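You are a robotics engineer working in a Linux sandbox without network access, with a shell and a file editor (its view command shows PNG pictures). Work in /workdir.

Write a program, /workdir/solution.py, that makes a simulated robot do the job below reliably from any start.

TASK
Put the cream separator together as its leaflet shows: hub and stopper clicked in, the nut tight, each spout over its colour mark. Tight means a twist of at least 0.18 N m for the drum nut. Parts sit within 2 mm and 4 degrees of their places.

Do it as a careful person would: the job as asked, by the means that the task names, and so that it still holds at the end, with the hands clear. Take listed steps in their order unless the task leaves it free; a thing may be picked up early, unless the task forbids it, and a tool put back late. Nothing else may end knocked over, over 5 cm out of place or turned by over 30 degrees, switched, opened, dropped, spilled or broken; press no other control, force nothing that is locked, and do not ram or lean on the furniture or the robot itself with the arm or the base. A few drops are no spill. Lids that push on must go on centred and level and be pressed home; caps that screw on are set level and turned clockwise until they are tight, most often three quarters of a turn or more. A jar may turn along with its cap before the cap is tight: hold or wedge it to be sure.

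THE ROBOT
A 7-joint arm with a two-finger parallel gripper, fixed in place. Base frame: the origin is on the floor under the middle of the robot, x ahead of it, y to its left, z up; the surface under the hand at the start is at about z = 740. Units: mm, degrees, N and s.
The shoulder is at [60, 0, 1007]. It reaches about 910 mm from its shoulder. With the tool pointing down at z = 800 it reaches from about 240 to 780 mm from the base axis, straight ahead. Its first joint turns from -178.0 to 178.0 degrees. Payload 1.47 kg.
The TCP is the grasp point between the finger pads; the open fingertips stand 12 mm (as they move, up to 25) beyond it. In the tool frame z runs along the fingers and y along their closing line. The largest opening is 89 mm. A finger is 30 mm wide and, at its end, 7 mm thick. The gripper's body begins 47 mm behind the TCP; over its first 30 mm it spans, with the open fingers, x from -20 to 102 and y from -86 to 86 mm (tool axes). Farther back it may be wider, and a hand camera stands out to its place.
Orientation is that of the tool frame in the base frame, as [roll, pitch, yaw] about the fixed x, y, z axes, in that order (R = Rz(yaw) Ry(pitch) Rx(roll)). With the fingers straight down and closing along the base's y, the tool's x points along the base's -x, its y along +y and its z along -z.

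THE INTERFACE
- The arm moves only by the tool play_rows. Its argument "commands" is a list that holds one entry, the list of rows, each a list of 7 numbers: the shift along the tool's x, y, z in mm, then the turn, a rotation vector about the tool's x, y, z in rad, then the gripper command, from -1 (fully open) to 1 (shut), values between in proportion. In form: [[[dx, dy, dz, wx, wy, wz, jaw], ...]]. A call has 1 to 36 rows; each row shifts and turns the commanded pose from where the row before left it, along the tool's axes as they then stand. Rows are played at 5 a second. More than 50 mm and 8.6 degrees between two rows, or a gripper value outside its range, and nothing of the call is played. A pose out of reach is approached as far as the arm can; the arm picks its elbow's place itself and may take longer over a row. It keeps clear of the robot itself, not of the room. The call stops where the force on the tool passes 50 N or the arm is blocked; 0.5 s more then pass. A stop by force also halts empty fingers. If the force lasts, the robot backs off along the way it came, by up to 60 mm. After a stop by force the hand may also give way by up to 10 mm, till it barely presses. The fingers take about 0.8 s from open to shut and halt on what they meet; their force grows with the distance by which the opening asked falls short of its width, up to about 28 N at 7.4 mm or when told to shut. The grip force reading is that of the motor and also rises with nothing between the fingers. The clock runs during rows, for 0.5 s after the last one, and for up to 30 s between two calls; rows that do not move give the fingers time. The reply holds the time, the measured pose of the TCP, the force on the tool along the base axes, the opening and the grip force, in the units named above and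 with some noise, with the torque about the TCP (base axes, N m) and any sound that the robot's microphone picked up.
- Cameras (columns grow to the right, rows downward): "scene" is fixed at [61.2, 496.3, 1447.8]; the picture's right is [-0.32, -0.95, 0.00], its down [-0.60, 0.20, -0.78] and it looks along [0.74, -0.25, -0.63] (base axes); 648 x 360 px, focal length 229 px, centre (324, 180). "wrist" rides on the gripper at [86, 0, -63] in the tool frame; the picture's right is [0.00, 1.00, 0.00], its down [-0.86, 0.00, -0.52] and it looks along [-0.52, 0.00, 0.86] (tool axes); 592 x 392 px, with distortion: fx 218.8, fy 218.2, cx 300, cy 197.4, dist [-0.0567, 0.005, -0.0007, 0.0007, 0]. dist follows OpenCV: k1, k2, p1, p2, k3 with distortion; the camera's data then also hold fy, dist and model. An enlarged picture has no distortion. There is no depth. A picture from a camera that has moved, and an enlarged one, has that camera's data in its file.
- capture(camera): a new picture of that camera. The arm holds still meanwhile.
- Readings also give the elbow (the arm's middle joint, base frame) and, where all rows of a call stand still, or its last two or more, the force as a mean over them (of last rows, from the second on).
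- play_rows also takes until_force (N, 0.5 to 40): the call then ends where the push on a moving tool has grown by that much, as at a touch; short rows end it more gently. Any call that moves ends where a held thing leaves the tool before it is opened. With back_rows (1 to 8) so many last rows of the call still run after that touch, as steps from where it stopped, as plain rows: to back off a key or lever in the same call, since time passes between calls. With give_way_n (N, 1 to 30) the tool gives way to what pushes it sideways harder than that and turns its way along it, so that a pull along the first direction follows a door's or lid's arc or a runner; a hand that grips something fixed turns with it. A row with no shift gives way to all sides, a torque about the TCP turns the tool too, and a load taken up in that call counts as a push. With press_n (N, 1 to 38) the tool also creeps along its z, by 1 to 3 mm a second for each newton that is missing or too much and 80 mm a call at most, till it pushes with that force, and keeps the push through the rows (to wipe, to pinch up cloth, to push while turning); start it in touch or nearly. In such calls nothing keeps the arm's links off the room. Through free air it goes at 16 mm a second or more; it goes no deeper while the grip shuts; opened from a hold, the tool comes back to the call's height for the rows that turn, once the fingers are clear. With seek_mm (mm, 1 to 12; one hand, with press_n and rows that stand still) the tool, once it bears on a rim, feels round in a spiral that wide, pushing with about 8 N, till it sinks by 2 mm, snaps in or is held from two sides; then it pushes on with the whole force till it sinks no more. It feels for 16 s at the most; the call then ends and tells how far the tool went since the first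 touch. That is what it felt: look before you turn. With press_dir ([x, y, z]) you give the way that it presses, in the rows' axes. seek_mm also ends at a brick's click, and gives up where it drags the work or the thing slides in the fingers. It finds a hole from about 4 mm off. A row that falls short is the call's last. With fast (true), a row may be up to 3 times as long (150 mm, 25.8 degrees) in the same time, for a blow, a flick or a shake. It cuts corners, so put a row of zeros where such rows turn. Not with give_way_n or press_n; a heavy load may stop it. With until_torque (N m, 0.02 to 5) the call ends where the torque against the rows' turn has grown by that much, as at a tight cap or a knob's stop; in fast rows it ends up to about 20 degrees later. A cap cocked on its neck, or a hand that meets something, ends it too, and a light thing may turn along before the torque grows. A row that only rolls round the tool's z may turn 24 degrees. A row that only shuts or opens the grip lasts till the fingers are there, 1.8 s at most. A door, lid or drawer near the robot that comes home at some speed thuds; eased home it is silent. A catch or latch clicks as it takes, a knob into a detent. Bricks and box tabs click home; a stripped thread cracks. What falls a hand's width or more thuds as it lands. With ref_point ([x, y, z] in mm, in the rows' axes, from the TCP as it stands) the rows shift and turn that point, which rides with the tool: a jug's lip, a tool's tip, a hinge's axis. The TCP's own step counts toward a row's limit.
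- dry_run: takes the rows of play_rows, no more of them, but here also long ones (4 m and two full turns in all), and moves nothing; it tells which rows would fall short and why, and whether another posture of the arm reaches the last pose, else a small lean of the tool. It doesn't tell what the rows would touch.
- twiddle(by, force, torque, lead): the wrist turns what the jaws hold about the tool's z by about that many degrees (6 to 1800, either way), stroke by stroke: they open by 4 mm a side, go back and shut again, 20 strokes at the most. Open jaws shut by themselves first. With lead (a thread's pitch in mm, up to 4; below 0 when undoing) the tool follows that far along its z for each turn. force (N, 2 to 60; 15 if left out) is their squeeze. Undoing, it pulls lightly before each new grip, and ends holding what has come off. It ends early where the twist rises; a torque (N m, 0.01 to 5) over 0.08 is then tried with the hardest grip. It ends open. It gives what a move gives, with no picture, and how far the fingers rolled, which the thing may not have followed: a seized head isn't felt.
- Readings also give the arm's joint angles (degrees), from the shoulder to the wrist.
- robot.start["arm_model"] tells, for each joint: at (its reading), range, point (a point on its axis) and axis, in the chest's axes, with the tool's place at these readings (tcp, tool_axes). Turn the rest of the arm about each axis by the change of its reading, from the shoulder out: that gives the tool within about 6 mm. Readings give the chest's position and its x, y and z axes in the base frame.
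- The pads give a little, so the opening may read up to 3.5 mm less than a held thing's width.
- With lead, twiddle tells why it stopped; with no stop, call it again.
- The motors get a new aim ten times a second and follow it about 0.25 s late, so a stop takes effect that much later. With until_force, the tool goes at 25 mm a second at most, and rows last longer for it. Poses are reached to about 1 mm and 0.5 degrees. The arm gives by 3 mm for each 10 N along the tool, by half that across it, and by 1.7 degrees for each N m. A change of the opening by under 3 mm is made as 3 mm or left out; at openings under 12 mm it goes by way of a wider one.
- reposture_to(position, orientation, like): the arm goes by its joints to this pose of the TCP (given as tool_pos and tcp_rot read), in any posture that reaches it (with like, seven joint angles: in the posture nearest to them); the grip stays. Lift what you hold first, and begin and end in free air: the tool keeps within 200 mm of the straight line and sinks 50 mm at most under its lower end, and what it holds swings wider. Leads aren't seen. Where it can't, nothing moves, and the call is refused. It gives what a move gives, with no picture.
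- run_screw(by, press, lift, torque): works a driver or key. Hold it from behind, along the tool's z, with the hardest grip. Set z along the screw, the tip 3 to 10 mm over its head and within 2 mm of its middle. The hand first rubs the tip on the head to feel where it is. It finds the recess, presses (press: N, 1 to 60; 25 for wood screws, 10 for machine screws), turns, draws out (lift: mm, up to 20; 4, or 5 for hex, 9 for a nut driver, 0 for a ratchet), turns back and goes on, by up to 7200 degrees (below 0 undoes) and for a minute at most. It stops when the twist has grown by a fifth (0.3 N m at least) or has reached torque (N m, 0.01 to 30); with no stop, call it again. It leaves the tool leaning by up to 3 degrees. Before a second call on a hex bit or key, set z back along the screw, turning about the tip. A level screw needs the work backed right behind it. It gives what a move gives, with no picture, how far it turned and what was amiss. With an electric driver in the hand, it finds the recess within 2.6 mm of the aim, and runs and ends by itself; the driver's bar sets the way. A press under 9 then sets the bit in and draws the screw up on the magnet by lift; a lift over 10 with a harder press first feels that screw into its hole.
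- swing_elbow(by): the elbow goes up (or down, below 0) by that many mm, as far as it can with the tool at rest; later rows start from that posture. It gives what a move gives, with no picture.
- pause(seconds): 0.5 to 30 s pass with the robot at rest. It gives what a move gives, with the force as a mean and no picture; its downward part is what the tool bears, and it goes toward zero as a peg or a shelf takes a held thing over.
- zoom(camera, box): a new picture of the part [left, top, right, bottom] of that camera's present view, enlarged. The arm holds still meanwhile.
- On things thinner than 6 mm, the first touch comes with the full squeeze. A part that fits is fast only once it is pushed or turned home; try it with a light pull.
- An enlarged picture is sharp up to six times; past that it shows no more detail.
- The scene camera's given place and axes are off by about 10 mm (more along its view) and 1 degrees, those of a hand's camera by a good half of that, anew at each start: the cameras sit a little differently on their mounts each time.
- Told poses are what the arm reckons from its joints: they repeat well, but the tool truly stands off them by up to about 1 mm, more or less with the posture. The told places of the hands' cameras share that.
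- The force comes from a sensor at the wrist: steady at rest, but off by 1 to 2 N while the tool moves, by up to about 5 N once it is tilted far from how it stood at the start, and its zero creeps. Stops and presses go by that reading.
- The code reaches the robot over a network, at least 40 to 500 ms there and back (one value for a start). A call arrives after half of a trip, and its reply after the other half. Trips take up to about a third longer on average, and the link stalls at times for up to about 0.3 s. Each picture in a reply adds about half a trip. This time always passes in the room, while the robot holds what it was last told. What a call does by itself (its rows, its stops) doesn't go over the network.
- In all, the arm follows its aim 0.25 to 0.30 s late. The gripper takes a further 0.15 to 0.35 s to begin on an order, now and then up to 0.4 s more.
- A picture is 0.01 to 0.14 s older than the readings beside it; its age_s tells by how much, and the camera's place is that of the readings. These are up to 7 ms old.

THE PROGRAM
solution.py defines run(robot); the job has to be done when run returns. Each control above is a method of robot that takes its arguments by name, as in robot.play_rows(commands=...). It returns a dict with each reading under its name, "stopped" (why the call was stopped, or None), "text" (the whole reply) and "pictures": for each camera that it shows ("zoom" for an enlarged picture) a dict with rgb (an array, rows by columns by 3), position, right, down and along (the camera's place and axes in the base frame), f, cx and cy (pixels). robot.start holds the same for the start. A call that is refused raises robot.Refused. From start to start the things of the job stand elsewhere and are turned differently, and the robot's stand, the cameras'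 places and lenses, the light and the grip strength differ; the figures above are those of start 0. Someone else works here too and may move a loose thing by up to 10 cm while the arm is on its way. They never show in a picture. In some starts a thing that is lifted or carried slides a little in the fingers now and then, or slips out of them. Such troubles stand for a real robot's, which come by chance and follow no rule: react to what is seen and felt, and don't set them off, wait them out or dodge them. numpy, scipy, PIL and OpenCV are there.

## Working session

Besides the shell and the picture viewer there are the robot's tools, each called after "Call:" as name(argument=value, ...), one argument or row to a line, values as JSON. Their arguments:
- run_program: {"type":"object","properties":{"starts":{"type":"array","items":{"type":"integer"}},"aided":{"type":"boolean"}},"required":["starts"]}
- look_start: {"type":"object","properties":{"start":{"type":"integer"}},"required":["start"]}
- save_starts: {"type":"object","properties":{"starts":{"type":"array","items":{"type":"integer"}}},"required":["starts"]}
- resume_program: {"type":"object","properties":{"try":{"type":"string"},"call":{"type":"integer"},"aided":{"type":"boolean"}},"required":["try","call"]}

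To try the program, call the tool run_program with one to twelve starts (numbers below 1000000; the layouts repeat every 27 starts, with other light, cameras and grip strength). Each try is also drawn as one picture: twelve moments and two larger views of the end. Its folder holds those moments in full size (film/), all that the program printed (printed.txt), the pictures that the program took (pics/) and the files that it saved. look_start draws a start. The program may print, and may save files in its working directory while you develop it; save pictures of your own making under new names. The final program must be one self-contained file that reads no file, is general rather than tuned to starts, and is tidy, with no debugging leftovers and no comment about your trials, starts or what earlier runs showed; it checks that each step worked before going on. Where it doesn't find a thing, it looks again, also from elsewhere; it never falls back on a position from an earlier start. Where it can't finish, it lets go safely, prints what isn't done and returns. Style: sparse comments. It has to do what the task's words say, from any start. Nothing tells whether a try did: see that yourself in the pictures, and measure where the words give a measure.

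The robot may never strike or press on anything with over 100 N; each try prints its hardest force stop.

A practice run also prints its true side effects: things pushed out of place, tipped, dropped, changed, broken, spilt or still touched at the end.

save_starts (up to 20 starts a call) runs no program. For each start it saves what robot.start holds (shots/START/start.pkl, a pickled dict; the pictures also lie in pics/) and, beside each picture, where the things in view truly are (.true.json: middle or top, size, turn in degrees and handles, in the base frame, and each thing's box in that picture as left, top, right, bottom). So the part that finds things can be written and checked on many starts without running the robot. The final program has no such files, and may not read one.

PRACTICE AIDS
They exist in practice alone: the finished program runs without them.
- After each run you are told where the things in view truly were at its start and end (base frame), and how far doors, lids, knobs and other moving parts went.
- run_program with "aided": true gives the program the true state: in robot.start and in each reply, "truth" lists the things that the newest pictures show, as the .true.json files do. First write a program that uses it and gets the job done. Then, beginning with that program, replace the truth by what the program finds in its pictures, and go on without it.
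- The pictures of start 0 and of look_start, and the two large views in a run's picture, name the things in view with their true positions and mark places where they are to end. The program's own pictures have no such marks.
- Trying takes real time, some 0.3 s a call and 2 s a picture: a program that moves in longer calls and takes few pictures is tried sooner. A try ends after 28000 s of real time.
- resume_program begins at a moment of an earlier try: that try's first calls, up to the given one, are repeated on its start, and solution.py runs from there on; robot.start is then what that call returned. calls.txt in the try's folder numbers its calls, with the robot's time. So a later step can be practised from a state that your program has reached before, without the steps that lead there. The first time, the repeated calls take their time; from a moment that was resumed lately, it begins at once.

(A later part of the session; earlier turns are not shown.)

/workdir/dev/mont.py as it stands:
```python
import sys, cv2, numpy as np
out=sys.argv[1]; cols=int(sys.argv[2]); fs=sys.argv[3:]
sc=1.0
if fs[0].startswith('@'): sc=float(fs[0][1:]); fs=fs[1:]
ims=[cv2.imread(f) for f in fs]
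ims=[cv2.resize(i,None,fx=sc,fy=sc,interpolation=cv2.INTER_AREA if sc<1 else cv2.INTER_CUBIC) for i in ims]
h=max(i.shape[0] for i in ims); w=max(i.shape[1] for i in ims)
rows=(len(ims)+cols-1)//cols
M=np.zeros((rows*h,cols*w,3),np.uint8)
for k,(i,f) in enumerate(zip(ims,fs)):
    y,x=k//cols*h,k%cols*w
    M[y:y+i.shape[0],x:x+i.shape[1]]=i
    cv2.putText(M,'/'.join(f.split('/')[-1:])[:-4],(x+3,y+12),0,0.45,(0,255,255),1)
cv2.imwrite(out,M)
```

Call:
run_program(
  starts=[5,0,2,4,11,18],
  aided=true,
)

```text
start 5: the program ran to its end; ended at 549 s after 208 calls; force stops 0; side effects: none; picture: runs/044_start5/film.png
truly, at the start (base frame, mm): separator housing middle [295.0, 392.0, 790.0], turned -41.0 degrees; rubber gasket middle [73.0, 493.0, 760.0], turned -42.0 degrees; cone disc middle [10.0, 682.0, 767.0], turned -41.0 degrees; cone disc middle [32.0, 595.0, 759.0], turned -158.0 degrees; cone disc middle [125.0, 519.0, 763.0], turned 141.0 degrees; cone disc middle [203.0, 511.0, 767.0], turned -41.0 degrees; cone disc middle [235.0, 596.0, 759.0], turned -107.0 degrees; long necked disc middle [24.0, 461.0, 760.0], turned -167.0 degrees; drum hood middle [200.0, 728.0, 777.0], turned 59.0 degrees; skim milk spout middle [399.0, 190.0, 771.0], turned 90.0 degrees; cream spout middle [528.0, 1.0, 771.0], turned 30.0 degrees; float chamber middle [93.0, 807.0, 763.0], turned -12.0 degrees; hollow float middle [599.0, 193.0, 758.0], turned 167.0 degrees; milk bowl middle [581.0, 356.0, 781.0], turned 45.0 degrees; drum hub middle [314.0, 629.0, 765.0], turned -128.0 degrees; drum nut middle [107.0, 437.0, 756.0], turned -121.0 degrees
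truly, at the end (base frame, mm): separator housing middle [295.0, 392.0, 790.0], turned -41.0 degrees; rubber gasket middle [293.0, 395.0, 835.0], turned -83.0 degrees; cone disc middle [10.0, 682.0, 767.0], turned -41.0 degrees; cone disc middle [32.0, 595.0, 759.0], turned -158.0 degrees; cone disc middle [126.0, 519.0, 763.0], turned 142.0 degrees; cone disc middle [203.0, 511.0, 767.0], turned -41.0 degrees; cone disc middle [235.0, 596.0, 759.0], turned -107.0 degrees; long necked disc middle [24.0, 461.0, 760.0], turned -167.0 degrees; drum hood middle [200.0, 728.0, 777.0], turned 59.0 degrees; skim milk spout middle [399.0, 190.0, 771.0], turned 90.0 degrees; cream spout middle [528.0, 1.0, 771.0], turned 30.0 degrees; float chamber middle [93.0, 807.0, 763.0], turned -12.0 degrees; hollow float middle [599.0, 193.0, 758.0], turned 167.0 degrees; milk bowl middle [581.0, 356.0, 781.0], turned 45.0 degrees; drum hub middle [295.0, 391.0, 864.0], turned -17.0 degrees; drum nut middle [107.0, 437.0, 756.0], turned -121.0 degrees
Stopped: the gasket could not be put on. Not put on: gasket, cone disc, cone disc, cone di

start 0: the program ran to its end; ended at 1664 s after 727 calls; force stops 0; side effects: sep stopper is still touched; picture: runs/044_start0/film.png
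truly, at the start (base frame, mm): separator housing middle [500.0, 22.0, 790.0], turned -88.0 degrees; rubber gasket middle [394.0, 253.0, 760.0], turned -86.0 degrees; cone disc middle [483.0, 431.0, 767.0], turned -86.0 degrees; cone disc middle [488.0, 345.0, 767.0], turned -86.0 degrees; cone disc middle [494.0, 259.0, 767.0], turned -86.0 degrees; cone disc middle [499.0, 173.0, 767.0], turned -86.0 degrees; cone disc middle [383.0, 424.0, 767.0], turned -86.0 degrees; long necked disc middle [321.0, 350.0, 758.0], turned 26.0 degrees; drum hood middle [576.0, 300.0, 777.0], turned -124.0 degrees; skim milk spout middle [419.0, -196.0, 771.0], turned 50.0 degrees; cream spout middle [396.0, -358.0, 771.0], turned -8.0 degrees; float chamber middle [632.0, 439.0, 765.0], turned 68.0 degrees; hollow float middle [541.0, -435.0, 758.0], turned -53.0 degrees; milk bowl middle [567.0, -232.0, 783.0], turned -88.0 degrees; drum hub middle [649.0, 159.0, 765.0], turned 137.0 degrees; drum nut middle [378.0, 155.0, 756.0], turned 79.0 degrees
truly, at the end (base frame, mm): separator housing middle [500.0, 22.0, 790.0], turned -88.0 degrees; skim milk spout middle [480.0, 42.0, 851.0], turned -134.0 degrees; cream spout middle [480.0, 3.0, 887.0], turned -45.0 degrees; float chamber middle [500.0, 22.0, 918.0], turned -18.0 degrees; milk bowl middle [500.0, 22.0, 961.0], turned -68.0 degrees; milk stopper middle [658.0, -404.0, 857.0], turned -37.0 degrees; cheese press leaflet middle [874.0, -255.0, 873.0], turned -90.0 degrees; spout board middle [496.0, -275.0, 752.0], turned -88.0 degrees
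Stopped: there is no room to lay down the stopper. Not put on: stopper.

start 2: the program ran to its end; ended at 2328 s after 969 calls; force stops 0; side effects: none; picture: runs/044_start2/film.png
truly, at the start (base frame, mm): separator housing middle [490.0, -35.0, 790.0], turned -90.0 degrees; rubber gasket middle [398.0, 212.0, 760.0], turned -94.0 degrees; cone disc middle [612.0, 189.0, 759.0], turned 62.0 degrees; cone disc middle [504.0, 291.0, 767.0], turned -94.0 degrees; cone disc middle [341.0, 296.0, 756.0], turned 105.0 degrees; cone disc middle [523.0, 94.0, 759.0], turned -94.0 degrees; cone disc middle [375.0, 429.0, 755.0], turned 66.0 degrees; long necked disc middle [583.0, 290.0, 762.0], turned -19.0 degrees; drum hood middle [500.0, 214.0, 777.0], turned -15.0 degrees; skim milk spout middle [396.0, -234.0, 771.0], turned 47.0 degrees; cream spout middle [366.0, -394.0, 771.0], turned -11.0 degrees; float chamber middle [645.0, 399.0, 764.0], turned -89.0 degrees; hollow float middle [506.0, -428.0, 758.0], turned -96.0 degrees; milk bowl middle [542.0, -278.0, 783.0], turned -91.0 degrees; drum hub middle [631.0, 115.0, 764.0], turned 120.0 degrees; drum nut middle [380.0, 88.0, 755.0], turned -38.0 degrees
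truly, at the end (base frame, mm): separator housing middle [490.0, -35.0, 790.0], turned -90.0 degrees; skim milk spout middle [469.0, -15.0, 851.0], turned -135.0 degrees; cream spout middle [469.0, -54.0, 887.0], turned -45.0 degrees; float chamber middle [489.0, -34.0, 918.0], turned -170.0 degrees; milk bowl middle [490.0, -35.0, 961.0], turned -52.0 degrees; milk stopper middle [490.0, -35.0, 973.0], turned 32.0 degrees
The cream separator is put together.

start 4: the program ran to its end; ended at 1691 s after 715 calls; force stops 0; side effects: none; picture: runs/044_start4/film.png
truly, at the start (base frame, mm): separator housing middle [540.0, 23.0, 790.0], turned -87.0 degrees; rubber gasket middle [435.0, 253.0, 760.0], turned -91.0 degrees; cone disc middle [530.0, 472.0, 756.0], turned 69.0 degrees; cone disc middle [524.0, 380.0, 759.0], turned -173.0 degrees; cone disc middle [535.0, 251.0, 767.0], turned -91.0 degrees; cone disc middle [534.0, 165.0, 767.0], turned -91.0 degrees; cone disc middle [380.0, 448.0, 755.0], turned -25.0 degrees; long necked disc middle [454.0, 304.0, 762.0], turned 29.0 degrees; drum hood middle [658.0, 259.0, 777.0], turned 170.0 degrees; skim milk spout middle [527.0, -178.0, 771.0], turned 37.0 degrees; cream spout middle [467.0, -330.0, 771.0], turned -21.0 degrees; float chamber middle [683.0, 401.0, 766.0], turned 25.0 degrees; hollow float middle [715.0, -418.0, 758.0], turned -34.0 degrees; milk bowl middle [716.0, -263.0, 783.0], turned -10.0 degrees; drum hub middle [762.0, 136.0, 759.0], turned -6.0 degrees; drum nut middle [379.0, 149.0, 754.0], turned -37.0 degrees
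truly, at the end (base frame, mm): separator housing middle [540.0, 23.0, 790.0], turned -87.0 degrees; skim milk spout middle [519.0, 41.0, 851.0], turned -132.0 degrees; cream spout middle [522.0, 2.0, 887.0], turned -43.0 degrees; float chamber middle [541.0, 23.0, 918.0], turned -17.0 degrees; milk bowl middle [540.0, 23.0, 961.0], turned 10.0 degrees; milk stopper middle [540.0, 23.0, 973.0], turned 16.0 degrees
The cream separator is put together.

start 11: the program ran to its end; ended at 534 s after 206 calls; force stops 0; side effects: none; picture: runs/044_start11/film.png
truly, at the start (base frame, mm): separator housing middle [458.0, 61.0, 790.0], turned -92.0 degrees; rubber gasket middle [384.0, 297.0, 760.0], turned -90.0 degrees; cone disc middle [383.0, 298.0, 767.0], turned -124.0 degrees; cone disc middle [571.0, 323.0, 759.0], turned 2.0 degrees; cone disc middle [526.0, 392.0, 759.0], turned 6.0 degrees; cone disc middle [485.0, 211.0, 767.0], turned -90.0 degrees; cone disc middle [473.0, 521.0, 755.0], turned 48.0 degrees; long necked disc middle [385.0, 383.0, 770.0], turned -90.0 degrees; drum hood middle [653.0, 316.0, 777.0], turned -73.0 degrees; skim milk spout middle [431.0, -113.0, 771.0], turned -90.0 degrees; cream spout middle [422.0, -281.0, 771.0], turned -13.0 degrees; float chamber middle [669.0, 471.0, 763.0], turned -58.0 degrees; hollow float middle [661.0, -395.0, 754.0], turned -24.0 degrees; milk bowl middle [663.0, -167.0, 783.0], turned 7.0 degrees; drum hub middle [637.0, 203.0, 765.0], turned 122.0 degrees; drum nut middle [325.0, 196.0, 752.0], turned 6.0 degrees
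truly, at the end (base frame, mm): separator housing middle [458.0, 61.0, 790.0], turned -92.0 degrees; rubber gasket middle [384.0, 297.0, 760.0], turned -90.0 degrees; cone disc middle [384.0, 298.0, 767.0], turned -124.0 degrees; cone disc middle [571.0, 323.0, 759.0], turned 2.0 degrees; cone disc middle [526.0, 392.0, 759.0], turned 6.0 degrees; cone disc middle [485.0, 211.0, 767.0], turned -90.0 degrees; cone disc middle [473.0, 521.0, 755.0], turned 48.0 degrees; long necked disc middle [385.0, 383.0, 770.0], turned -90.0 degrees; drum hood middle [653.0, 316.0, 777.0], turned -73.0 degrees; skim milk spout middle [431.0, -113.0, 771.0], turned -90.0 degrees; cream spout middle [422.0, -281.0, 771.0], turned -13.0 degrees; float chamber middle [669.0, 471.0, 763.0], turned -58.0 degrees; hollow float middle [661.0, -395.0, 754.0], turned -24.0 degrees; milk bowl middle [663.0, -167.0, 783.0], turned 7.0 degrees; drum hub middle [457.0, 61.0, 864.0], turned 83.0 degrees; drum nut middle [325.0, 196.0, 752.0], turned 6.0 degrees
Stopped: the gasket could not be put on. Not put on: gasket, cone disc, cone disc, cone di

start 18: the program ran to its end; ended at 2528 s after 990 calls; force stops 0; side effects: sep stopper is still touched; picture: runs/044_start18/film.png
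truly, at the start (base frame, mm): separator housing middle [538.0, 76.0, 790.0], turned 85.0 degrees; rubber gasket middle [431.0, 296.0, 760.0], turned -90.0 degrees; cone disc middle [613.0, 319.0, 759.0], turned 96.0 degrees; cone disc middle [372.0, 370.0, 757.0], turned 108.0 degrees; cone disc middle [530.0, 338.0, 759.0], turned -141.0 degrees; cone disc middle [531.0, 210.0, 767.0], turned -90.0 degrees; cone disc middle [399.0, 515.0, 755.0], turned 73.0 degrees; long necked disc middle [480.0, 471.0, 762.0], turned -8.0 degrees; drum hood middle [698.0, 326.0, 777.0], turned -161.0 degrees; skim milk spout middle [469.0, -133.0, 771.0], turned 51.0 degrees; cream spout middle [449.0, -295.0, 771.0], turned -7.0 degrees; float chamber middle [669.0, 506.0, 763.0], turned -28.0 degrees; hollow float middle [708.0, -357.0, 758.0], turned -2.0 degrees; milk bowl middle [617.0, -166.0, 783.0], turned -87.0 degrees; drum hub middle [684.0, 173.0, 759.0], turned 178.0 degrees; drum nut middle [390.0, 176.0, 756.0], turned -152.0 degrees
truly, at the end (base frame, mm): separator housing middle [481.0, 45.0, 790.0], turned 79.0 degrees; skim milk spout middle [496.0, 23.0, 851.0], turned 33.0 degrees; cream spout middle [504.0, 61.0, 887.0], turned 124.0 degrees; float chamber middle [482.0, 46.0, 918.0], turned -7.0 degrees; milk bowl middle [481.0, 46.0, 961.0], turned -46.0 degrees; milk stopper middle [597.0, -396.0, 851.0], turned 89.0 degrees; spout board middle [548.0, -210.0, 752.0], turned -87.0 degrees; cheese press leaflet middle [924.0, -205.0, 873.0], turned -90.0 degrees
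Stopped: there is no room to lay down the stopper. Not put on: stopper.
```

```bash
cd /workdir; N=30 W=150 dev/sm 044
```

```text
## 044_start0 mounted 15
[86] tower False 0.00 [500.0,21.3,739.6] err [-0.0,-0.7,-0.3] tilt 0.0/0
[90] tower False 0.00 [499.3,21.2,739.6] err [-0.7,-0.8,-0.3] tilt 0.0/0
[92] tower False 0.00 [499.3,21.2,739.6] err [-0.7,-0.8,-0.3] tilt 0.0/0
[150] inspect False 0.51 [-1.2,0.6,6.0] err [0.2,3.7,4.6] tilt 10.1/2 views 2
[157] pinched
[163] inspect False 0.54 [-0.7,-1.2,1.4] err [0.8,2.1,-0.1] tilt 14.0/2 views 2
[170] pinched
[178] pinched
[186] pinched
[455] lowered False [[-0.7,-0.1,13.4],[1.4,0.5,14.1],[-1.0,-0.0,12.3],[0.2,-1.8,14.1],[-0.1,0.8,13.0]] F [0.0,0.5,-1.3] w 33.6
[681] tower False 0.00 [500.1,21.2,739.6] err [0.1,-0.8,-0.3] tilt 0.0/0
[713] plan stopper None
[723] !! Stopped: there is no room to lay down the stopper. Not put on: stopper.
[724] !! Laying down: there is no room to lay down the stopper.
[725] !! Laying down: there is no room to lay down the stopper.
[726] !! Laying down: there is no room to lay down the stopper.
[727] end,real 2340 s
## 044_start11 mounted 1
[75] plan hub None
[75] plan hub None
[75] !! Trying again: there is no way to take the hub.
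[79] search ['hub'] [('hub',[638.1,202.7,764.0],'0.62','err [1.1,-0.3,-1.0] tilt 100.3/100')]
[91] tower False 0.00 [458.3,60.7,738.9] err [0.3,-0.3,-1.0] tilt 0.0/0
[95] tower False 0.00 [457.9,60.8,738.9] err [-0.1,-0.2,-1.0] tilt 0.0/0
[97] tower False 0.00 [457.9,60.8,738.9] err [-0.1,-0.2,-1.0] tilt 0.0/0
[132] plan cone disc None
[132] plan gasket None
[132] plan gasket None
[132] plan cone disc None
[132] !! Trying again: there is no way to take the gasket.
[137] search ['gasket'] [('gasket',[389.9,305.4,745.0],'0.27','err [5.9,8.4,-15.0] tilt 10.1/0')]
[142] !! Trying again: the fingers did not get round the cone disc.
[145] confirm FAILED 0.43 err [-6.1,3.0,-14.1] tilt 26.6/0
[145] !! Trying again: the gasket is not where it was.
[150] search ['gasket','cone disc'] [('gasket',[384.9,296.6,760.0],'0.66','err [0.9,-0.4,-0.0] tilt 0.0/0'),('cone disc',[384.1,297.2,767.0],'0.56','e
[150] plan cone disc None
[150] plan gasket None
[150] plan gasket None
[150] plan cone disc None
[150] !! Trying again: there is no way to take the gasket.
[154] search ['gasket'] [('gasket',[383.9,304.2,742.0],'0.37','err [-0.1,7.2,-18.0] tilt 0.0/0')]
[161] !! Trying again: the fingers did not get round the cone disc.
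[165] confirm FAILED 0.68 err [-0.1,-0.6,-1.0] tilt 3.1/0
[165] !! Trying again: the gasket is not where it was.
[170] search ['gasket','cone disc'] [('gasket',[385.3,296.5,760.0],'0.65','err [1.3,-0.5,-0.0] tilt 0.0/0'),('cone disc',[384.0,297.6,769.5],'0.58','e
[170] plan gasket None
[170] plan gasket None
[170] plan cone disc None
## 044_start18 mounted 15
[117] plan hub None
[117] plan hub None
[117] !! Trying again: there is no way to take the hub.
[121] search ['hub','stopper'] [('hub',[684.0,174.4,759.4],'0.56','err [-0.0,1.4,0.4] tilt 108.1/108')]
[121] plan hub None
[121] plan hub None
[121] !! Trying again: there is no way to take the hub.
[125] search ['hub','stopper'] [('hub',[683.7,174.3,759.7],'0.58','err [-0.3,1.3,0.7] tilt 107.8/108')]
[136] tower False 0.00 [480.9,46.1,739.2] err [-0.1,1.1,-0.7] tilt 0.0/0
[140] tower False 0.00 [480.3,45.9,739.2] err [-0.7,0.9,-0.7] tilt 0.0/0
[142] tower False 0.00 [480.3,45.9,739.2] err [-0.7,0.9,-0.7] tilt 0.0/0
[205] pinched
[412] confirm FAILED 0.86 err [-2.0,0.2,-2.9] tilt 30.5/30
[412] !! Trying again: the nut is not where it was.
[417] search ['nut','stopper'] [('nut',[384.1,172.7,753.7],'0.51','err [-2.9,-0.3,-0.3] tilt 19.1/30')]
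[494] laid [684.1,51.0,773.0]
[664] tower False 0.00 [480.8,46.5,739.2] err [-0.2,1.5,-0.7] tilt 0.0/0
[718] plan stopper None
[724] plan stopper None
[724] !! Trying again: there is no way to take the stopper.
[729] search ['stopper'] []
[733] search ['stopper'] []
[770] plan stopper None
[774] plan stopper None
[774] !! Trying again: there is no way to take the stopper.
[779] search ['stopper'] []
[783] search ['stopper'] []
[820] plan stopper None
[826] plan stopper None
[826] !! Trying again: there is no way to take the stopper.
## 044_start2 mounted 16
[87] tower False 0.00 [488.5,-34.6,738.6] err [-1.5,0.4,-1.3] tilt 0.0/0
[91] tower False 0.20 [487.1,-34.6,738.6] err [-2.9,0.4,-1.3] tilt 0.0/0
[93] tower False 0.00 [487.1,-34.6,738.6] err [-2.9,0.4,-1.3] tilt 0.0/0
[162] pinched
[170] pinched
[178] pinched
[186] pinched
[311] lowered False [[0.0,-0.2,35.5],[0.5,0.2,35.8],[-0.4,-0.8,36.2],[-0.3,-1.1,20.2],[0.2,-0.2,22.3]] F [1.2,-3.7,-1.9] w 49.2
[363] lowered False [[0.7,-0.5,30.0],[0.4,0.2,30.7],[-0.2,-0.6,30.9],[0.1,-1.4,29.8],[-0.7,1.6,32.0]] F [-0.3,-0.4,-0.3] w 24.8
[438] confirm FAILED 0.82 err [-2.9,1.0,-2.4] tilt 34.9/35
[438] !! Trying again: the nut is not where it was.
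[443] search ['nut'] [('nut',[378.4,88.4,747.8],'0.42','err [-1.6,1.4,-7.2] tilt 12.3/35')]
[761] tower False 0.00 [487.8,-34.7,738.6] err [-2.2,0.3,-1.3] tilt 0.0/0
[801] !! Trying again: the fingers did not get round the stopper.
[806] search ['stopper'] []
[810] search ['stopper'] []
[874] lowered False [[-0.5,-1.1,12.1],[0.6,1.4,9.6],[-0.3,-1.9,12.0],[2.0,0.5,11.7],[-2.1,-0.6,11.8]] F [-2.0,-0.3,-0.2] w 22.1
[877] tower False 0.21 [487.8,-34.6,738.6] err [-2.2,0.4,-1.3] tilt 0.0/0
[898] lowered False [[0.0,0.4,9.2],[0.1,2.6,10.8],[-0.2,-3.6,11.9],[2.5,1.8,11.7],[-2.0,-1.7,11.9],[-3.8,2.0,12.1],[3.2,-1.8,11.9]] F [-2.2,0.0,-0.3] 
[901] tower False 0.14 [487.8,-34.6,738.6] err [-2.2,0.4,-1.3] tilt 0.0/0
[906] tower False 0.18 [487.8,-34.6,738.6] err [-2.2,0.4,-1.3] tilt 0.0/0
[968] !! The cream separator is put together.
[969] end,real 3231 s
## 044_start4 mounted 16
[86] tower False 0.00 [540.4,22.7,739.0] err [0.4,-0.3,-0.9] tilt 0.0/0
[90] tower False 0.00 [539.8,22.0,739.0] err [-0.2,-1.0,-0.9] tilt 0.0/0
[92] tower False 0.00 [539.8,22.0,739.0] err [-0.2,-1.0,-0.9] tilt 0.0/0
[150] inspect False 0.52 [-1.4,0.4,6.6] err [0.2,3.9,4.5] tilt 10.8/3 views 2
[157] pinched
[163] inspect False 0.67 [-0.9,-3.6,2.0] err [0.4,-0.2,-0.1] tilt 4.8/3 views 2
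[170] pinched
[178] pinched
[186] pinched
[273] !! Trying again: the fingers did not get round the cone disc.
[278] search ['cone disc'] [('cone disc',[528.2,474.7,754.3],'0.49','err [0.2,0.7,-0.7] tilt 22.2/15')]
[596] tower False 0.08 [540.5,22.2,739.0] err [0.5,-0.8,-0.9] tilt 0.0/0
[598] tower False 0.13 [540.5,22.2,739.0] err [0.5,-0.8,-0.9] tilt 0.0/0
[603] tower False 0.00 [540.5,22.2,739.0] err [0.5,-0.8,-0.9] tilt 0.0/0
[621] plan stopper None
[633] . play_rows 633 stopped in row 13: the held thing left the tool; the commanded pose is [] [544.2,-304.9,842.8] F [-0.2,-0.2,0.5] w 0.0
[633] !! Trying again: the stopper slipped out of the fingers.
[638] search ['stopper'] [('stopper',[473.8,-274.7,759.0],'0.71','no truth')]
[656] tower False 0.23 [539.9,21.8,739.0] err [-0.1,-1.2,-0.9] tilt 0.0/0
[714] !! The cream separator is put together.
[715] end,real 2508 s
## 044_start5 mounted 1
[143] inspect False 0.62 [-0.5,0.4,3.4] err [2.8,-4.4,1.8] tilt 12.3/2 views 2
[143] !! Trying again: the gasket does not sit right.
[143] plan gasket None
[143] plan gasket None
[143] !! Trying again: there is no way to take the gasket.
[147] search ['gasket'] []
[151] search ['gasket'] [('gasket',[245.1,427.7,776.0],'0.50','err [-47.9,32.7,-59.0] tilt 94.9/2')]
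[151] plan gasket None
[151] plan gasket None
[151] !! Trying again: there is no way to take the gasket.
[155] search ['gasket'] []
[159] search ['gasket'] [('gasket',[231.2,377.7,777.2],'0.43','err [-61.8,-17.3,-57.8] tilt 100.5/2')]
[159] plan gasket None
[159] plan gasket None
[159] !! Trying again: there is no way to take the gasket.
[163] search ['gasket'] []
[167] search ['gasket'] [('gasket',[231.4,377.2,773.6],'0.33','err [-61.6,-17.8,-61.4] tilt 108.4/2')]
[167] plan gasket None
[167] plan gasket None
[167] !! Trying again: there is no way to take the gasket.
[171] search ['gasket'] []
[175] search ['gasket'] [('gasket',[257.4,447.2,773.7],'0.30','err [-35.6,52.2,-61.3] tilt 105.1/2')]
[175] plan gasket None
[175] plan gasket None
[175] !! Trying again: there is no way to take the gasket.
[179] search ['gasket'] []
[183] search ['gasket'] [('gasket',[237.7,381.1,776.4],'0.49','err [-55.3,-13.9,-58.6] tilt 95.0/2')]
[183] plan gasket None
[183] plan gasket None
[183] !! Trying again: there is no way to take the gasket.
```

```bash
cd /workdir; for d in runs/044*; do echo $d $(stat -c %y $d/log.txt | cut -c12-19) $(stat -c %y $d/film.png | cut -c12-19) $(tail -1 $d/log.txt); done; dev/lg 044_start5 120 143 | cut -c1-190; ls runs/044_start5/*.jpg | tail -12
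```

```text
runs/044_start0 03:59:54 00:00:00 [1664|727] end, real 2340 s
runs/044_start11 03:32:45 00:00:00 [ 534|206] end, real 711 s
runs/044_start18 04:11:09 00:00:00 [2528|990] end, real 3015 s
runs/044_start2 04:15:04 00:00:00 [2328|969] end, real 3231 s
runs/044_start4 04:03:03 00:00:00 [1691|715] end, real 2508 s
runs/044_start5 03:32:51 00:00:00 [ 549|208] end, real 717 s
[121] confirm gasket moved 2.1 0.88 err [2.1,-0.1,-1.6] tilt 0.1/0
[121] plan gasket cost 1.8 w 8.8 lean 0 tool tilt 0 [68.2,518.7,781.1]
[123] confirm gasket moved 0.7 0.89 err [1.7,-0.6,-1.8] tilt 0.3/0
[127] gripped w 8.1 short 2.0
[130] held 0.78 shift [-1.5,-0.5,-0.8] turn 0.3 err [1.8,-1.7,-1.0] tilt 27.9/28
[130] tower True 0.58 [295.9,390.3,739.5] err [0.9,-1.7,-0.4] tilt 0.0/0
[132] held 0.80 shift [-0.0,-0.0,0.0] turn 0.2 err [1.6,-1.8,-1.2] tilt 28.1/28
[132] tower True 0.59 [296.1,390.5,739.5] err [1.1,-1.5,-0.4] tilt 0.0/0
[135] lowered True [[-1.3,1.2,-0.0]] F [0.1,0.6,0.4] w 8.1
[138] tower True 0.53 [296.1,390.5,739.5] err [1.1,-1.5,-0.4] tilt 0.0/0
[141] tower True 0.72 [295.8,390.9,739.5] err [0.8,-1.1,-0.4] tilt 0.0/0
[143] tower True 0.68 [296.0,390.5,739.5] err [1.0,-1.5,-0.4] tilt 0.0/0
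[143] inspect False 0.62 [-0.5,0.4,3.4] err [2.8,-4.4,1.8] tilt 12.3/2 views 2
[143] !! Trying again: the gasket does not sit right.
[143] plan gasket None
[143] plan gasket None
[143] !! Trying again: there is no way to take the gasket.
runs/044_start5/o085_tower.jpg
runs/044_start5/o087_tower.jpg
runs/044_start5/o092_inspect_hub.jpg
runs/044_start5/o092_tower.jpg
runs/044_start5/o121_see_gasket.jpg
runs/044_start5/o123_see_gasket.jpg
runs/044_start5/o130_tower.jpg
runs/044_start5/o132_tower.jpg
runs/044_start5/o138_tower.jpg
runs/044_start5/o141_tower.jpg
runs/044_start5/o143_inspect_gasket.jpg
runs/044_start5/o143_tower.jpg
```

```bash
cd /workdir; for s in 0 2 4 18; do echo start $s; awk '/MOUNTED hub/{f=1} f{print} /MOUNTED gasket/{exit}' runs/044_start$s/log.txt | grep -E "held|lowered|inspect|pinch|gripped" | cut -c1-140; done; python3 dev/mont.py /tmp/m.png 2 @0.9 runs/044_start5/o132_tower.jpg runs/044_start5/o143_inspect_gasket.jpg runs/044_start0/o150_inspect_gasket.jpg runs/044_start0/o163_inspect_gasket.jpg
```

```text
start 0
[ 316|134]   gripped w 8.7 short 1.6 q [12, 15, 23, 135, -10, 32, 132]
[ 323|137]   held 0.74 shift [-2.5, 0.2, -0.4] turn 0.4 err [0.9, 0.3, -1.0] tilt 28.2/28
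[ 326|139]   held 0.75 shift [0.0, -0.0, -0.0] turn 0.1 err [0.8, 0.8, -1.8] tilt 27.8/28
[ 337|142]   lowered True [[-0.6, -0.7, -0.2]] F [-0.6, 0.4, -0.6] w 8.7
[ 352|150]   inspect False 0.51 [-1.2, 0.6, 6.0] err [0.2, 3.7, 4.6] tilt 10.1/2 views 2
[ 369|157]   pinched
[ 380|163]   inspect False 0.54 [-0.7, -1.2, 1.4] err [0.8, 2.1, -0.1] tilt 14.0/2 views 2
[ 397|170]   pinched
[ 397|171]   inspect True 0.84 [0.5, -0.8, -0.0] err [0.5, -0.3, -0.4] tilt 0.0/0 views 1
[ 416|178]   pinched
[ 416|179]   inspect True 0.79 [0.7, -0.8, -0.0] err [1.1, -0.6, -0.4] tilt 0.0/0 views 1
[ 428|186]   pinched
[ 433|190]   inspect True 0.77 [0.7, -0.7, -0.0] err [1.0, -0.3, -0.4] tilt 0.0/0 views 2
start 2
[ 359|144]   gripped w 8.9 short 2.3 q [-2, 13, 34, 138, -14, 32, -92]
[ 366|147]   held 0.62 shift [-0.5, 0.9, -0.2] turn 0.8 err [-2.5, -0.9, -1.8] tilt 28.6/28
[ 369|149]   held 0.65 shift [-0.1, -0.0, -0.0] turn 0.4 err [-2.0, -1.3, -1.8] tilt 28.4/28
[ 382|152]   lowered True [[0.7, 0.5, -1.1]] F [0.1, -0.6, -0.9] w 8.9
[ 386|155]   inspect True 0.72 [-0.5, 0.7, -0.0] err [-2.1, -0.5, -1.4] tilt 0.0/0 views 1
[ 408|162]   pinched
[ 408|163]   inspect True 0.79 [-0.4, 1.1, -0.0] err [-1.9, 0.3, -1.4] tilt 0.0/0 views 1
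[ 423|170]   pinched
[ 423|171]   inspect True 0.76 [-0.4, 1.0, -0.0] err [-1.9, 0.4, -1.4] tilt 0.0/0 views 1
[ 437|178]   pinched
[ 437|179]   inspect True 0.82 [-0.2, 1.3, -1.3] err [-1.8, 0.4, -2.7] tilt 2.3/0 views 1
[ 451|186]   pinched
[ 451|187]   inspect True 0.82 [-0.4, 1.2, -0.9] err [-2.0, 0.4, -2.3] tilt 0.8/0 views 1
start 4
[ 300|134]   gripped w 8.1 short 2.0 q [40, 18, -8, 129, 5, 34, 133]
[ 306|137]   held 0.65 shift [-2.5, -0.4, -0.2] turn 0.4 err [0.5, 0.9, -1.3] tilt 28.2/28
[ 309|139]   held 0.66 shift [-0.1, -0.0, 0.1] turn 0.1 err [0.4, 0.4, -2.2] tilt 28.5/28
[ 321|142]   lowered True [[-0.9, -1.0, -1.3]] F [0.0, -0.4, 1.0] w 8.1
[ 335|150]   inspect False 0.52 [-1.4, 0.4, 6.6] err [0.2, 3.9, 4.5] tilt 10.8/3 views 2
[ 353|157]   pinched
[ 363|163]   inspect False 0.67 [-0.9, -3.6, 2.0] err [0.4, -0.2, -0.1] tilt 4.8/3 views 2
[ 379|170]   pinched
[ 379|171]   inspect True 0.85 [-0.3, -1.3, -1.3] err [-0.2, -1.0, -2.3] tilt 1.4/0 views 1
[ 392|178]   pinched
[ 392|179]   inspect True 0.78 [-0.1, -1.0, -0.0] err [-0.1, -0.5, -1.0] tilt 0.0/0 views 1
[ 406|186]   pinched
[ 406|187]   inspect True 0.78 [-0.0, -1.0, -0.0] err [0.1, -0.5, -1.0] tilt 0.0/0 views 1
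start 18
[ 469|186]   gripped w 8.8 short 3.0 q [31, 21, 6, 123, -4, 36, 130]
[ 476|189]   held 0.71 shift [-0.3, 0.7, -0.3] turn 0.5 err [0.4, 2.8, -1.6] tilt 28.5/29
[ 479|191]   held 0.70 shift [0.0, 0.0, -0.0] turn 0.2 err [0.1, 2.9, -1.5] tilt 28.1/28
[ 491|194]   lowered True [[-0.2, -0.6, -0.9]] F [-0.4, -1.0, 0.9] w 8.8
[ 495|197]   inspect True 0.79 [-0.1, -0.9, -0.0] err [-0.4, 1.0, -0.8] tilt 0.0/0 views 1
[ 518|205]   pinched
[ 518|206]   inspect True 0.84 [-0.2, -0.2, -0.0] err [-0.7, 1.4, -0.8] tilt 0.0/0 views 1
```

View /tmp/m.png

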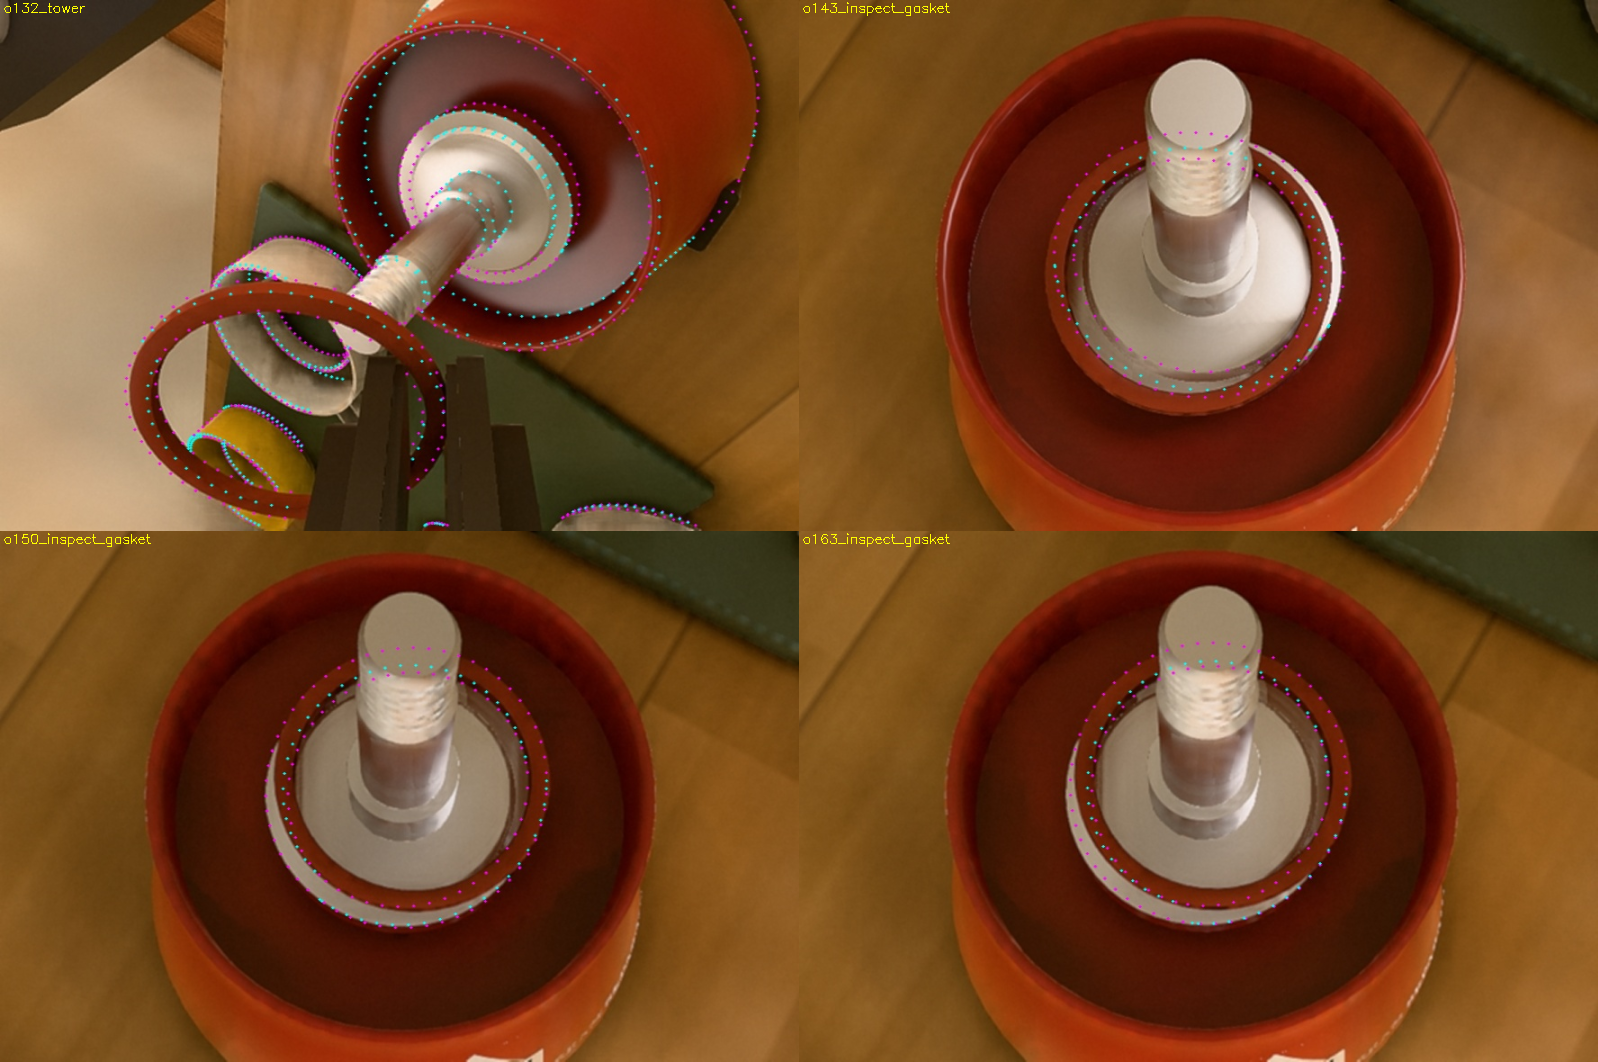

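```bash
cd /workdir; for s in 0 18 2; do echo start $s; grep -E "^.{11} +stopper" runs/044_start$s/log.txt | head -3; awk '/MOUNTED milk bowl/{f=1} f{print}' runs/044_start$s/log.txt | grep -v -E "^.{11} +(cone|float|milk|hood|nut|gasket|hub|long|skim|cream)|survey; |tower True" | sed 's/^\[ *[0-9]*| */[/; s/, /,/g; s/  */ /g'| cut -c1-150 | head -36; done
```

```text
start 0
[ 178| 76]     stopper [657.1, -404.2, 756.2] 0.70 no truth
[713] == MOUNTED milk bowl 188 call 713
[713] plan stopper None
[713] plan stopper cost 1.6 w 22 lean 120 tool tilt 21 [677.2,-396.8,772.2] q [-37,60,0,62,24,49,-72]
[717] confirm stopper moved 1.9 0.69 no truth
[721] gripped w 21.5 short -0.6 q [-45,60,13,64,10,46,-66]
[723] held 0.76 shift [-4.8,0.1,2.2] turn 3.0 no truth
[723] !! Stopped: there is no room to lay down the stopper. Not put on: stopper.
[724] held 0.78 shift [-1.8,0.0,0.7] turn 1.0 no truth
[724] !! Laying down: there is no room to lay down the stopper.
[725] held 0.79 shift [-0.3,-0.0,0.0] turn 0.2 no truth
[725] !! Laying down: there is no room to lay down the stopper.
[726] held 0.79 shift [-0.2,-0.0,0.1] turn 1.0 no truth
[726] !! Laying down: there is no room to lay down the stopper.
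[727] end,real 2340 s
start 18
[1802|718]     stopper [596.8, -396.4, 750.7] 0.61 no truth
[1935|770]     stopper [596.6, -396.5, 750.7] 0.62 no truth
[2067|820]     stopper [596.7, -396.4, 750.6] 0.66 no truth
[682] == MOUNTED milk bowl 188 call 682
[718] stopper [596.8,-396.4,750.7] 0.61 no truth
[718] plan stopper None
[718] plan stopper cost 3.5 w 22 lean 96 tool tilt 16 [619.3,-398.8,773.4] q [-40,58,0,61,19,62,-54]
[722] confirm stopper moved 3.3 0.63 no truth
[722] plan stopper cost 8.1 w 22 lean 96 tool tilt 16 [618.9,-399.1,772.2] q [-40,59,0,60,18,63,-54]
[724] confirm stopper moved 2.4 0.73 no truth
[724] plan stopper None
[724] !! Trying again: there is no way to take the stopper.
[729] search ['stopper'] []
[733] search ['stopper'] []
[770] stopper [596.6,-396.5,750.7] 0.62 no truth
[770] plan stopper None
[770] plan stopper cost 4.7 w 22 lean 102 tool tilt 20 [621.0,-399.0,773.7] q [-41,55,0,68,24,56,-58]
[774] confirm stopper moved 3.8 0.68 no truth
[774] plan stopper None
[774] !! Trying again: there is no way to take the stopper.
[779] search ['stopper'] []
[783] search ['stopper'] []
[820] stopper [596.7,-396.4,750.6] 0.66 no truth
[820] plan stopper None
[820] plan stopper cost 4.6 w 22 lean 96 tool tilt 16 [618.7,-398.9,772.9] q [-40,59,0,61,18,63,-54]
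[824] confirm stopper moved 3.0 0.70 no truth
[824] plan stopper cost 5.8 w 22 lean 96 tool tilt 16 [619.1,-399.0,772.6] q [-40,59,0,61,18,63,-54]
[826] confirm stopper moved 3.4 0.75 no truth
[826] plan stopper None
[826] !! Trying again: there is no way to take the stopper.
[831] search ['stopper'] []
[835] search ['stopper'] []
[872] stopper [596.9,-396.1,751.4] 0.58 no truth
[872] plan stopper None
[872] plan stopper cost 2.8 w 22 lean 96 tool tilt 16 [619.1,-398.6,773.9] q [-40,58,0,61,18,63,-54]
[876] confirm stopper moved 4.1 0.64 no truth
[876] plan stopper cost 5.5 w 22 lean 90 tool tilt 13 [620.5,-398.5,771.5] q [-39,65,0,49,13,72,-49]
[878] confirm stopper moved 2.7 0.73 no truth
[878] plan stopper None
start 2
[ 188| 77]     stopper [660.6, -486.2, 748.7] 0.57 no truth
[2105|847]     stopper [660.5, -485.8, 749.6] 0.58 no truth
[789] == MOUNTED milk bowl 188 call 789
[789] plan stopper cost 16.3 w 22 lean 30 tool tilt 54 [642.2,-455.0,769.0] q [-37,52,0,84,-114,20,129]
[793] confirm stopper moved 3.2 0.54 no truth
[793] plan stopper cost 13.9 w 22 lean 30 tool tilt 55 [642.5,-455.5,768.4] q [-37,52,0,84,-115,20,130]
[796] confirm stopper moved 2.4 0.61 no truth
[796] plan stopper cost 13.5 w 22 lean 36 tool tilt 50 [643.6,-457.7,769.3] q [-38,53,0,83,-101,16,116]
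[799] confirm stopper moved 1.0 0.65 no truth
[801] !! Trying again: the fingers did not get round the stopper.
[806] search ['stopper'] []
[810] search ['stopper'] []
[847] stopper [660.5,-485.8,749.6] 0.58 no truth
[847] plan stopper cost 13.3 w 22 lean 60 tool tilt 26 [651.1,-460.8,774.2] q [-34,60,0,64,-30,43,-138]
[850] confirm stopper moved 1.8 0.54 no truth
[854] gripped w 22.1 short 0.3 q [-35,60,2,64,-33,43,-136]
[857] held 0.65 shift [-0.9,1.2,1.7] turn 1.0 no truth
[859] held 0.71 shift [-0.4,0.1,0.6] turn 0.2 no truth
[874] lowered False [[-0.5,-1.1,12.1],[0.6,1.4,9.6],[-0.3,-1.9,12.0],[2.0,0.5,11.7],[-2.1,-0.6,11.8]] F [-2.0,-0.3,-0.2] w 22.1
[877] held 0.69 shift [-0.2,0.0,-0.2] turn 0.8 no truth
[877] tower False 0.21 [487.8,-34.6,738.6] err [-2.2,0.4,-1.3] tilt 0.0/0
[898] lowered False [[0.0,0.4,9.2],[0.1,2.6,10.8],[-0.2,-3.6,11.9],[2.5,1.8,11.7],[-2.0,-1.7,11.9],[-3.8,2.0,12.1],[3.2,-1.8,11.9]] F [-2.2,0.0,-0.3] 
[901] held 0.70 shift [0.3,-0.1,-0.1] turn 0.5 no truth
[901] tower False 0.14 [487.8,-34.6,738.6] err [-2.2,0.4,-1.3] tilt 0.0/0
[903] lowered True [[0.3,0.6,1.4]] F [-2.2,0.0,1.5] w 22.1
[906] tower False 0.18 [487.8,-34.6,738.6] err [-2.2,0.4,-1.3] tilt 0.0/0
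[906] inspect True 0.73 [-1.7,0.7,0.0] no truth views 1
[913] touch 268.5 +1.8
[923] . play_rows 923 ['heard: snap'] [486.3,-33.7,1032.0] F [-2.9,-0.7,11.7] w 0.0
[932] gauge [(50,40),(-40,40)] err [-1.8,0.3,-1.3] skim mi -0.9+0.1 cream s -0.5+0.3 float c -2.0+0.2 milk bo -2.1+0.0 stopper -2.9-0.3
[939] nudge -175 [0.0,0.0,198.5]
[944] gauge [(50,40),(-40,40)] err [-1.5,0.7,-1.3] skim mi -1.1-0.1 cream s -0.5+0.2 float c -1.5-0.0 milk bo -0.6-0.3 stopper -1.4-0.3
[963] nudge -167 [0.7,0.1,198.5]
[968] gauge [(50,40),(-40,40)] err [-1.7,0.7,-1.3] skim mi -1.1+0.0 cream s -0.7+0.5 float c -0.5+0.3 milk bo +0.6+0.1 stopper -0.4+0.0
[968] == MOUNTED stopper 198.5 call 968
[968] !! The cream separator is put together.
[969] end,real 3231 s
```

```bash
cd /workdir; ls runs/044_start18/*stopper* runs/044_start2/*stopper* runs/044_start0/*stopper* | tr '\n' ' '; python3 dev/mont.py /tmp/m.png 3 @0.6 runs/044_start18/o722_see_stopper.jpg runs/044_start18/o724_see_stopper.jpg runs/044_start2/o799_see_stopper.jpg runs/044_start2/o850_see_stopper.jpg runs/044_start2/o877_tower.jpg runs/044_start0/o717_see_stopper.jpg
```

```text
runs/044_start0/o717_see_stopper.jpg runs/044_start18/o722_see_stopper.jpg runs/044_start18/o724_see_stopper.jpg runs/044_start18/o774_see_stopper.jpg runs/044_start18/o824_see_stopper.jpg runs/044_start18/o826_see_stopper.jpg runs/044_start18/o876_see_stopper.jpg runs/044_start18/o878_see_stopper.jpg runs/044_start18/o928_see_stopper.jpg runs/044_start18/o978_see_stopper.jpg runs/044_start18/o980_see_stopper.jpg runs/044_start2/o793_see_stopper.jpg runs/044_start2/o796_see_stopper.jpg runs/044_start2/o799_see_stopper.jpg runs/044_start2/o850_see_stopper.jpg runs/044_start2/o906_inspect_stopper.jpg 
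```

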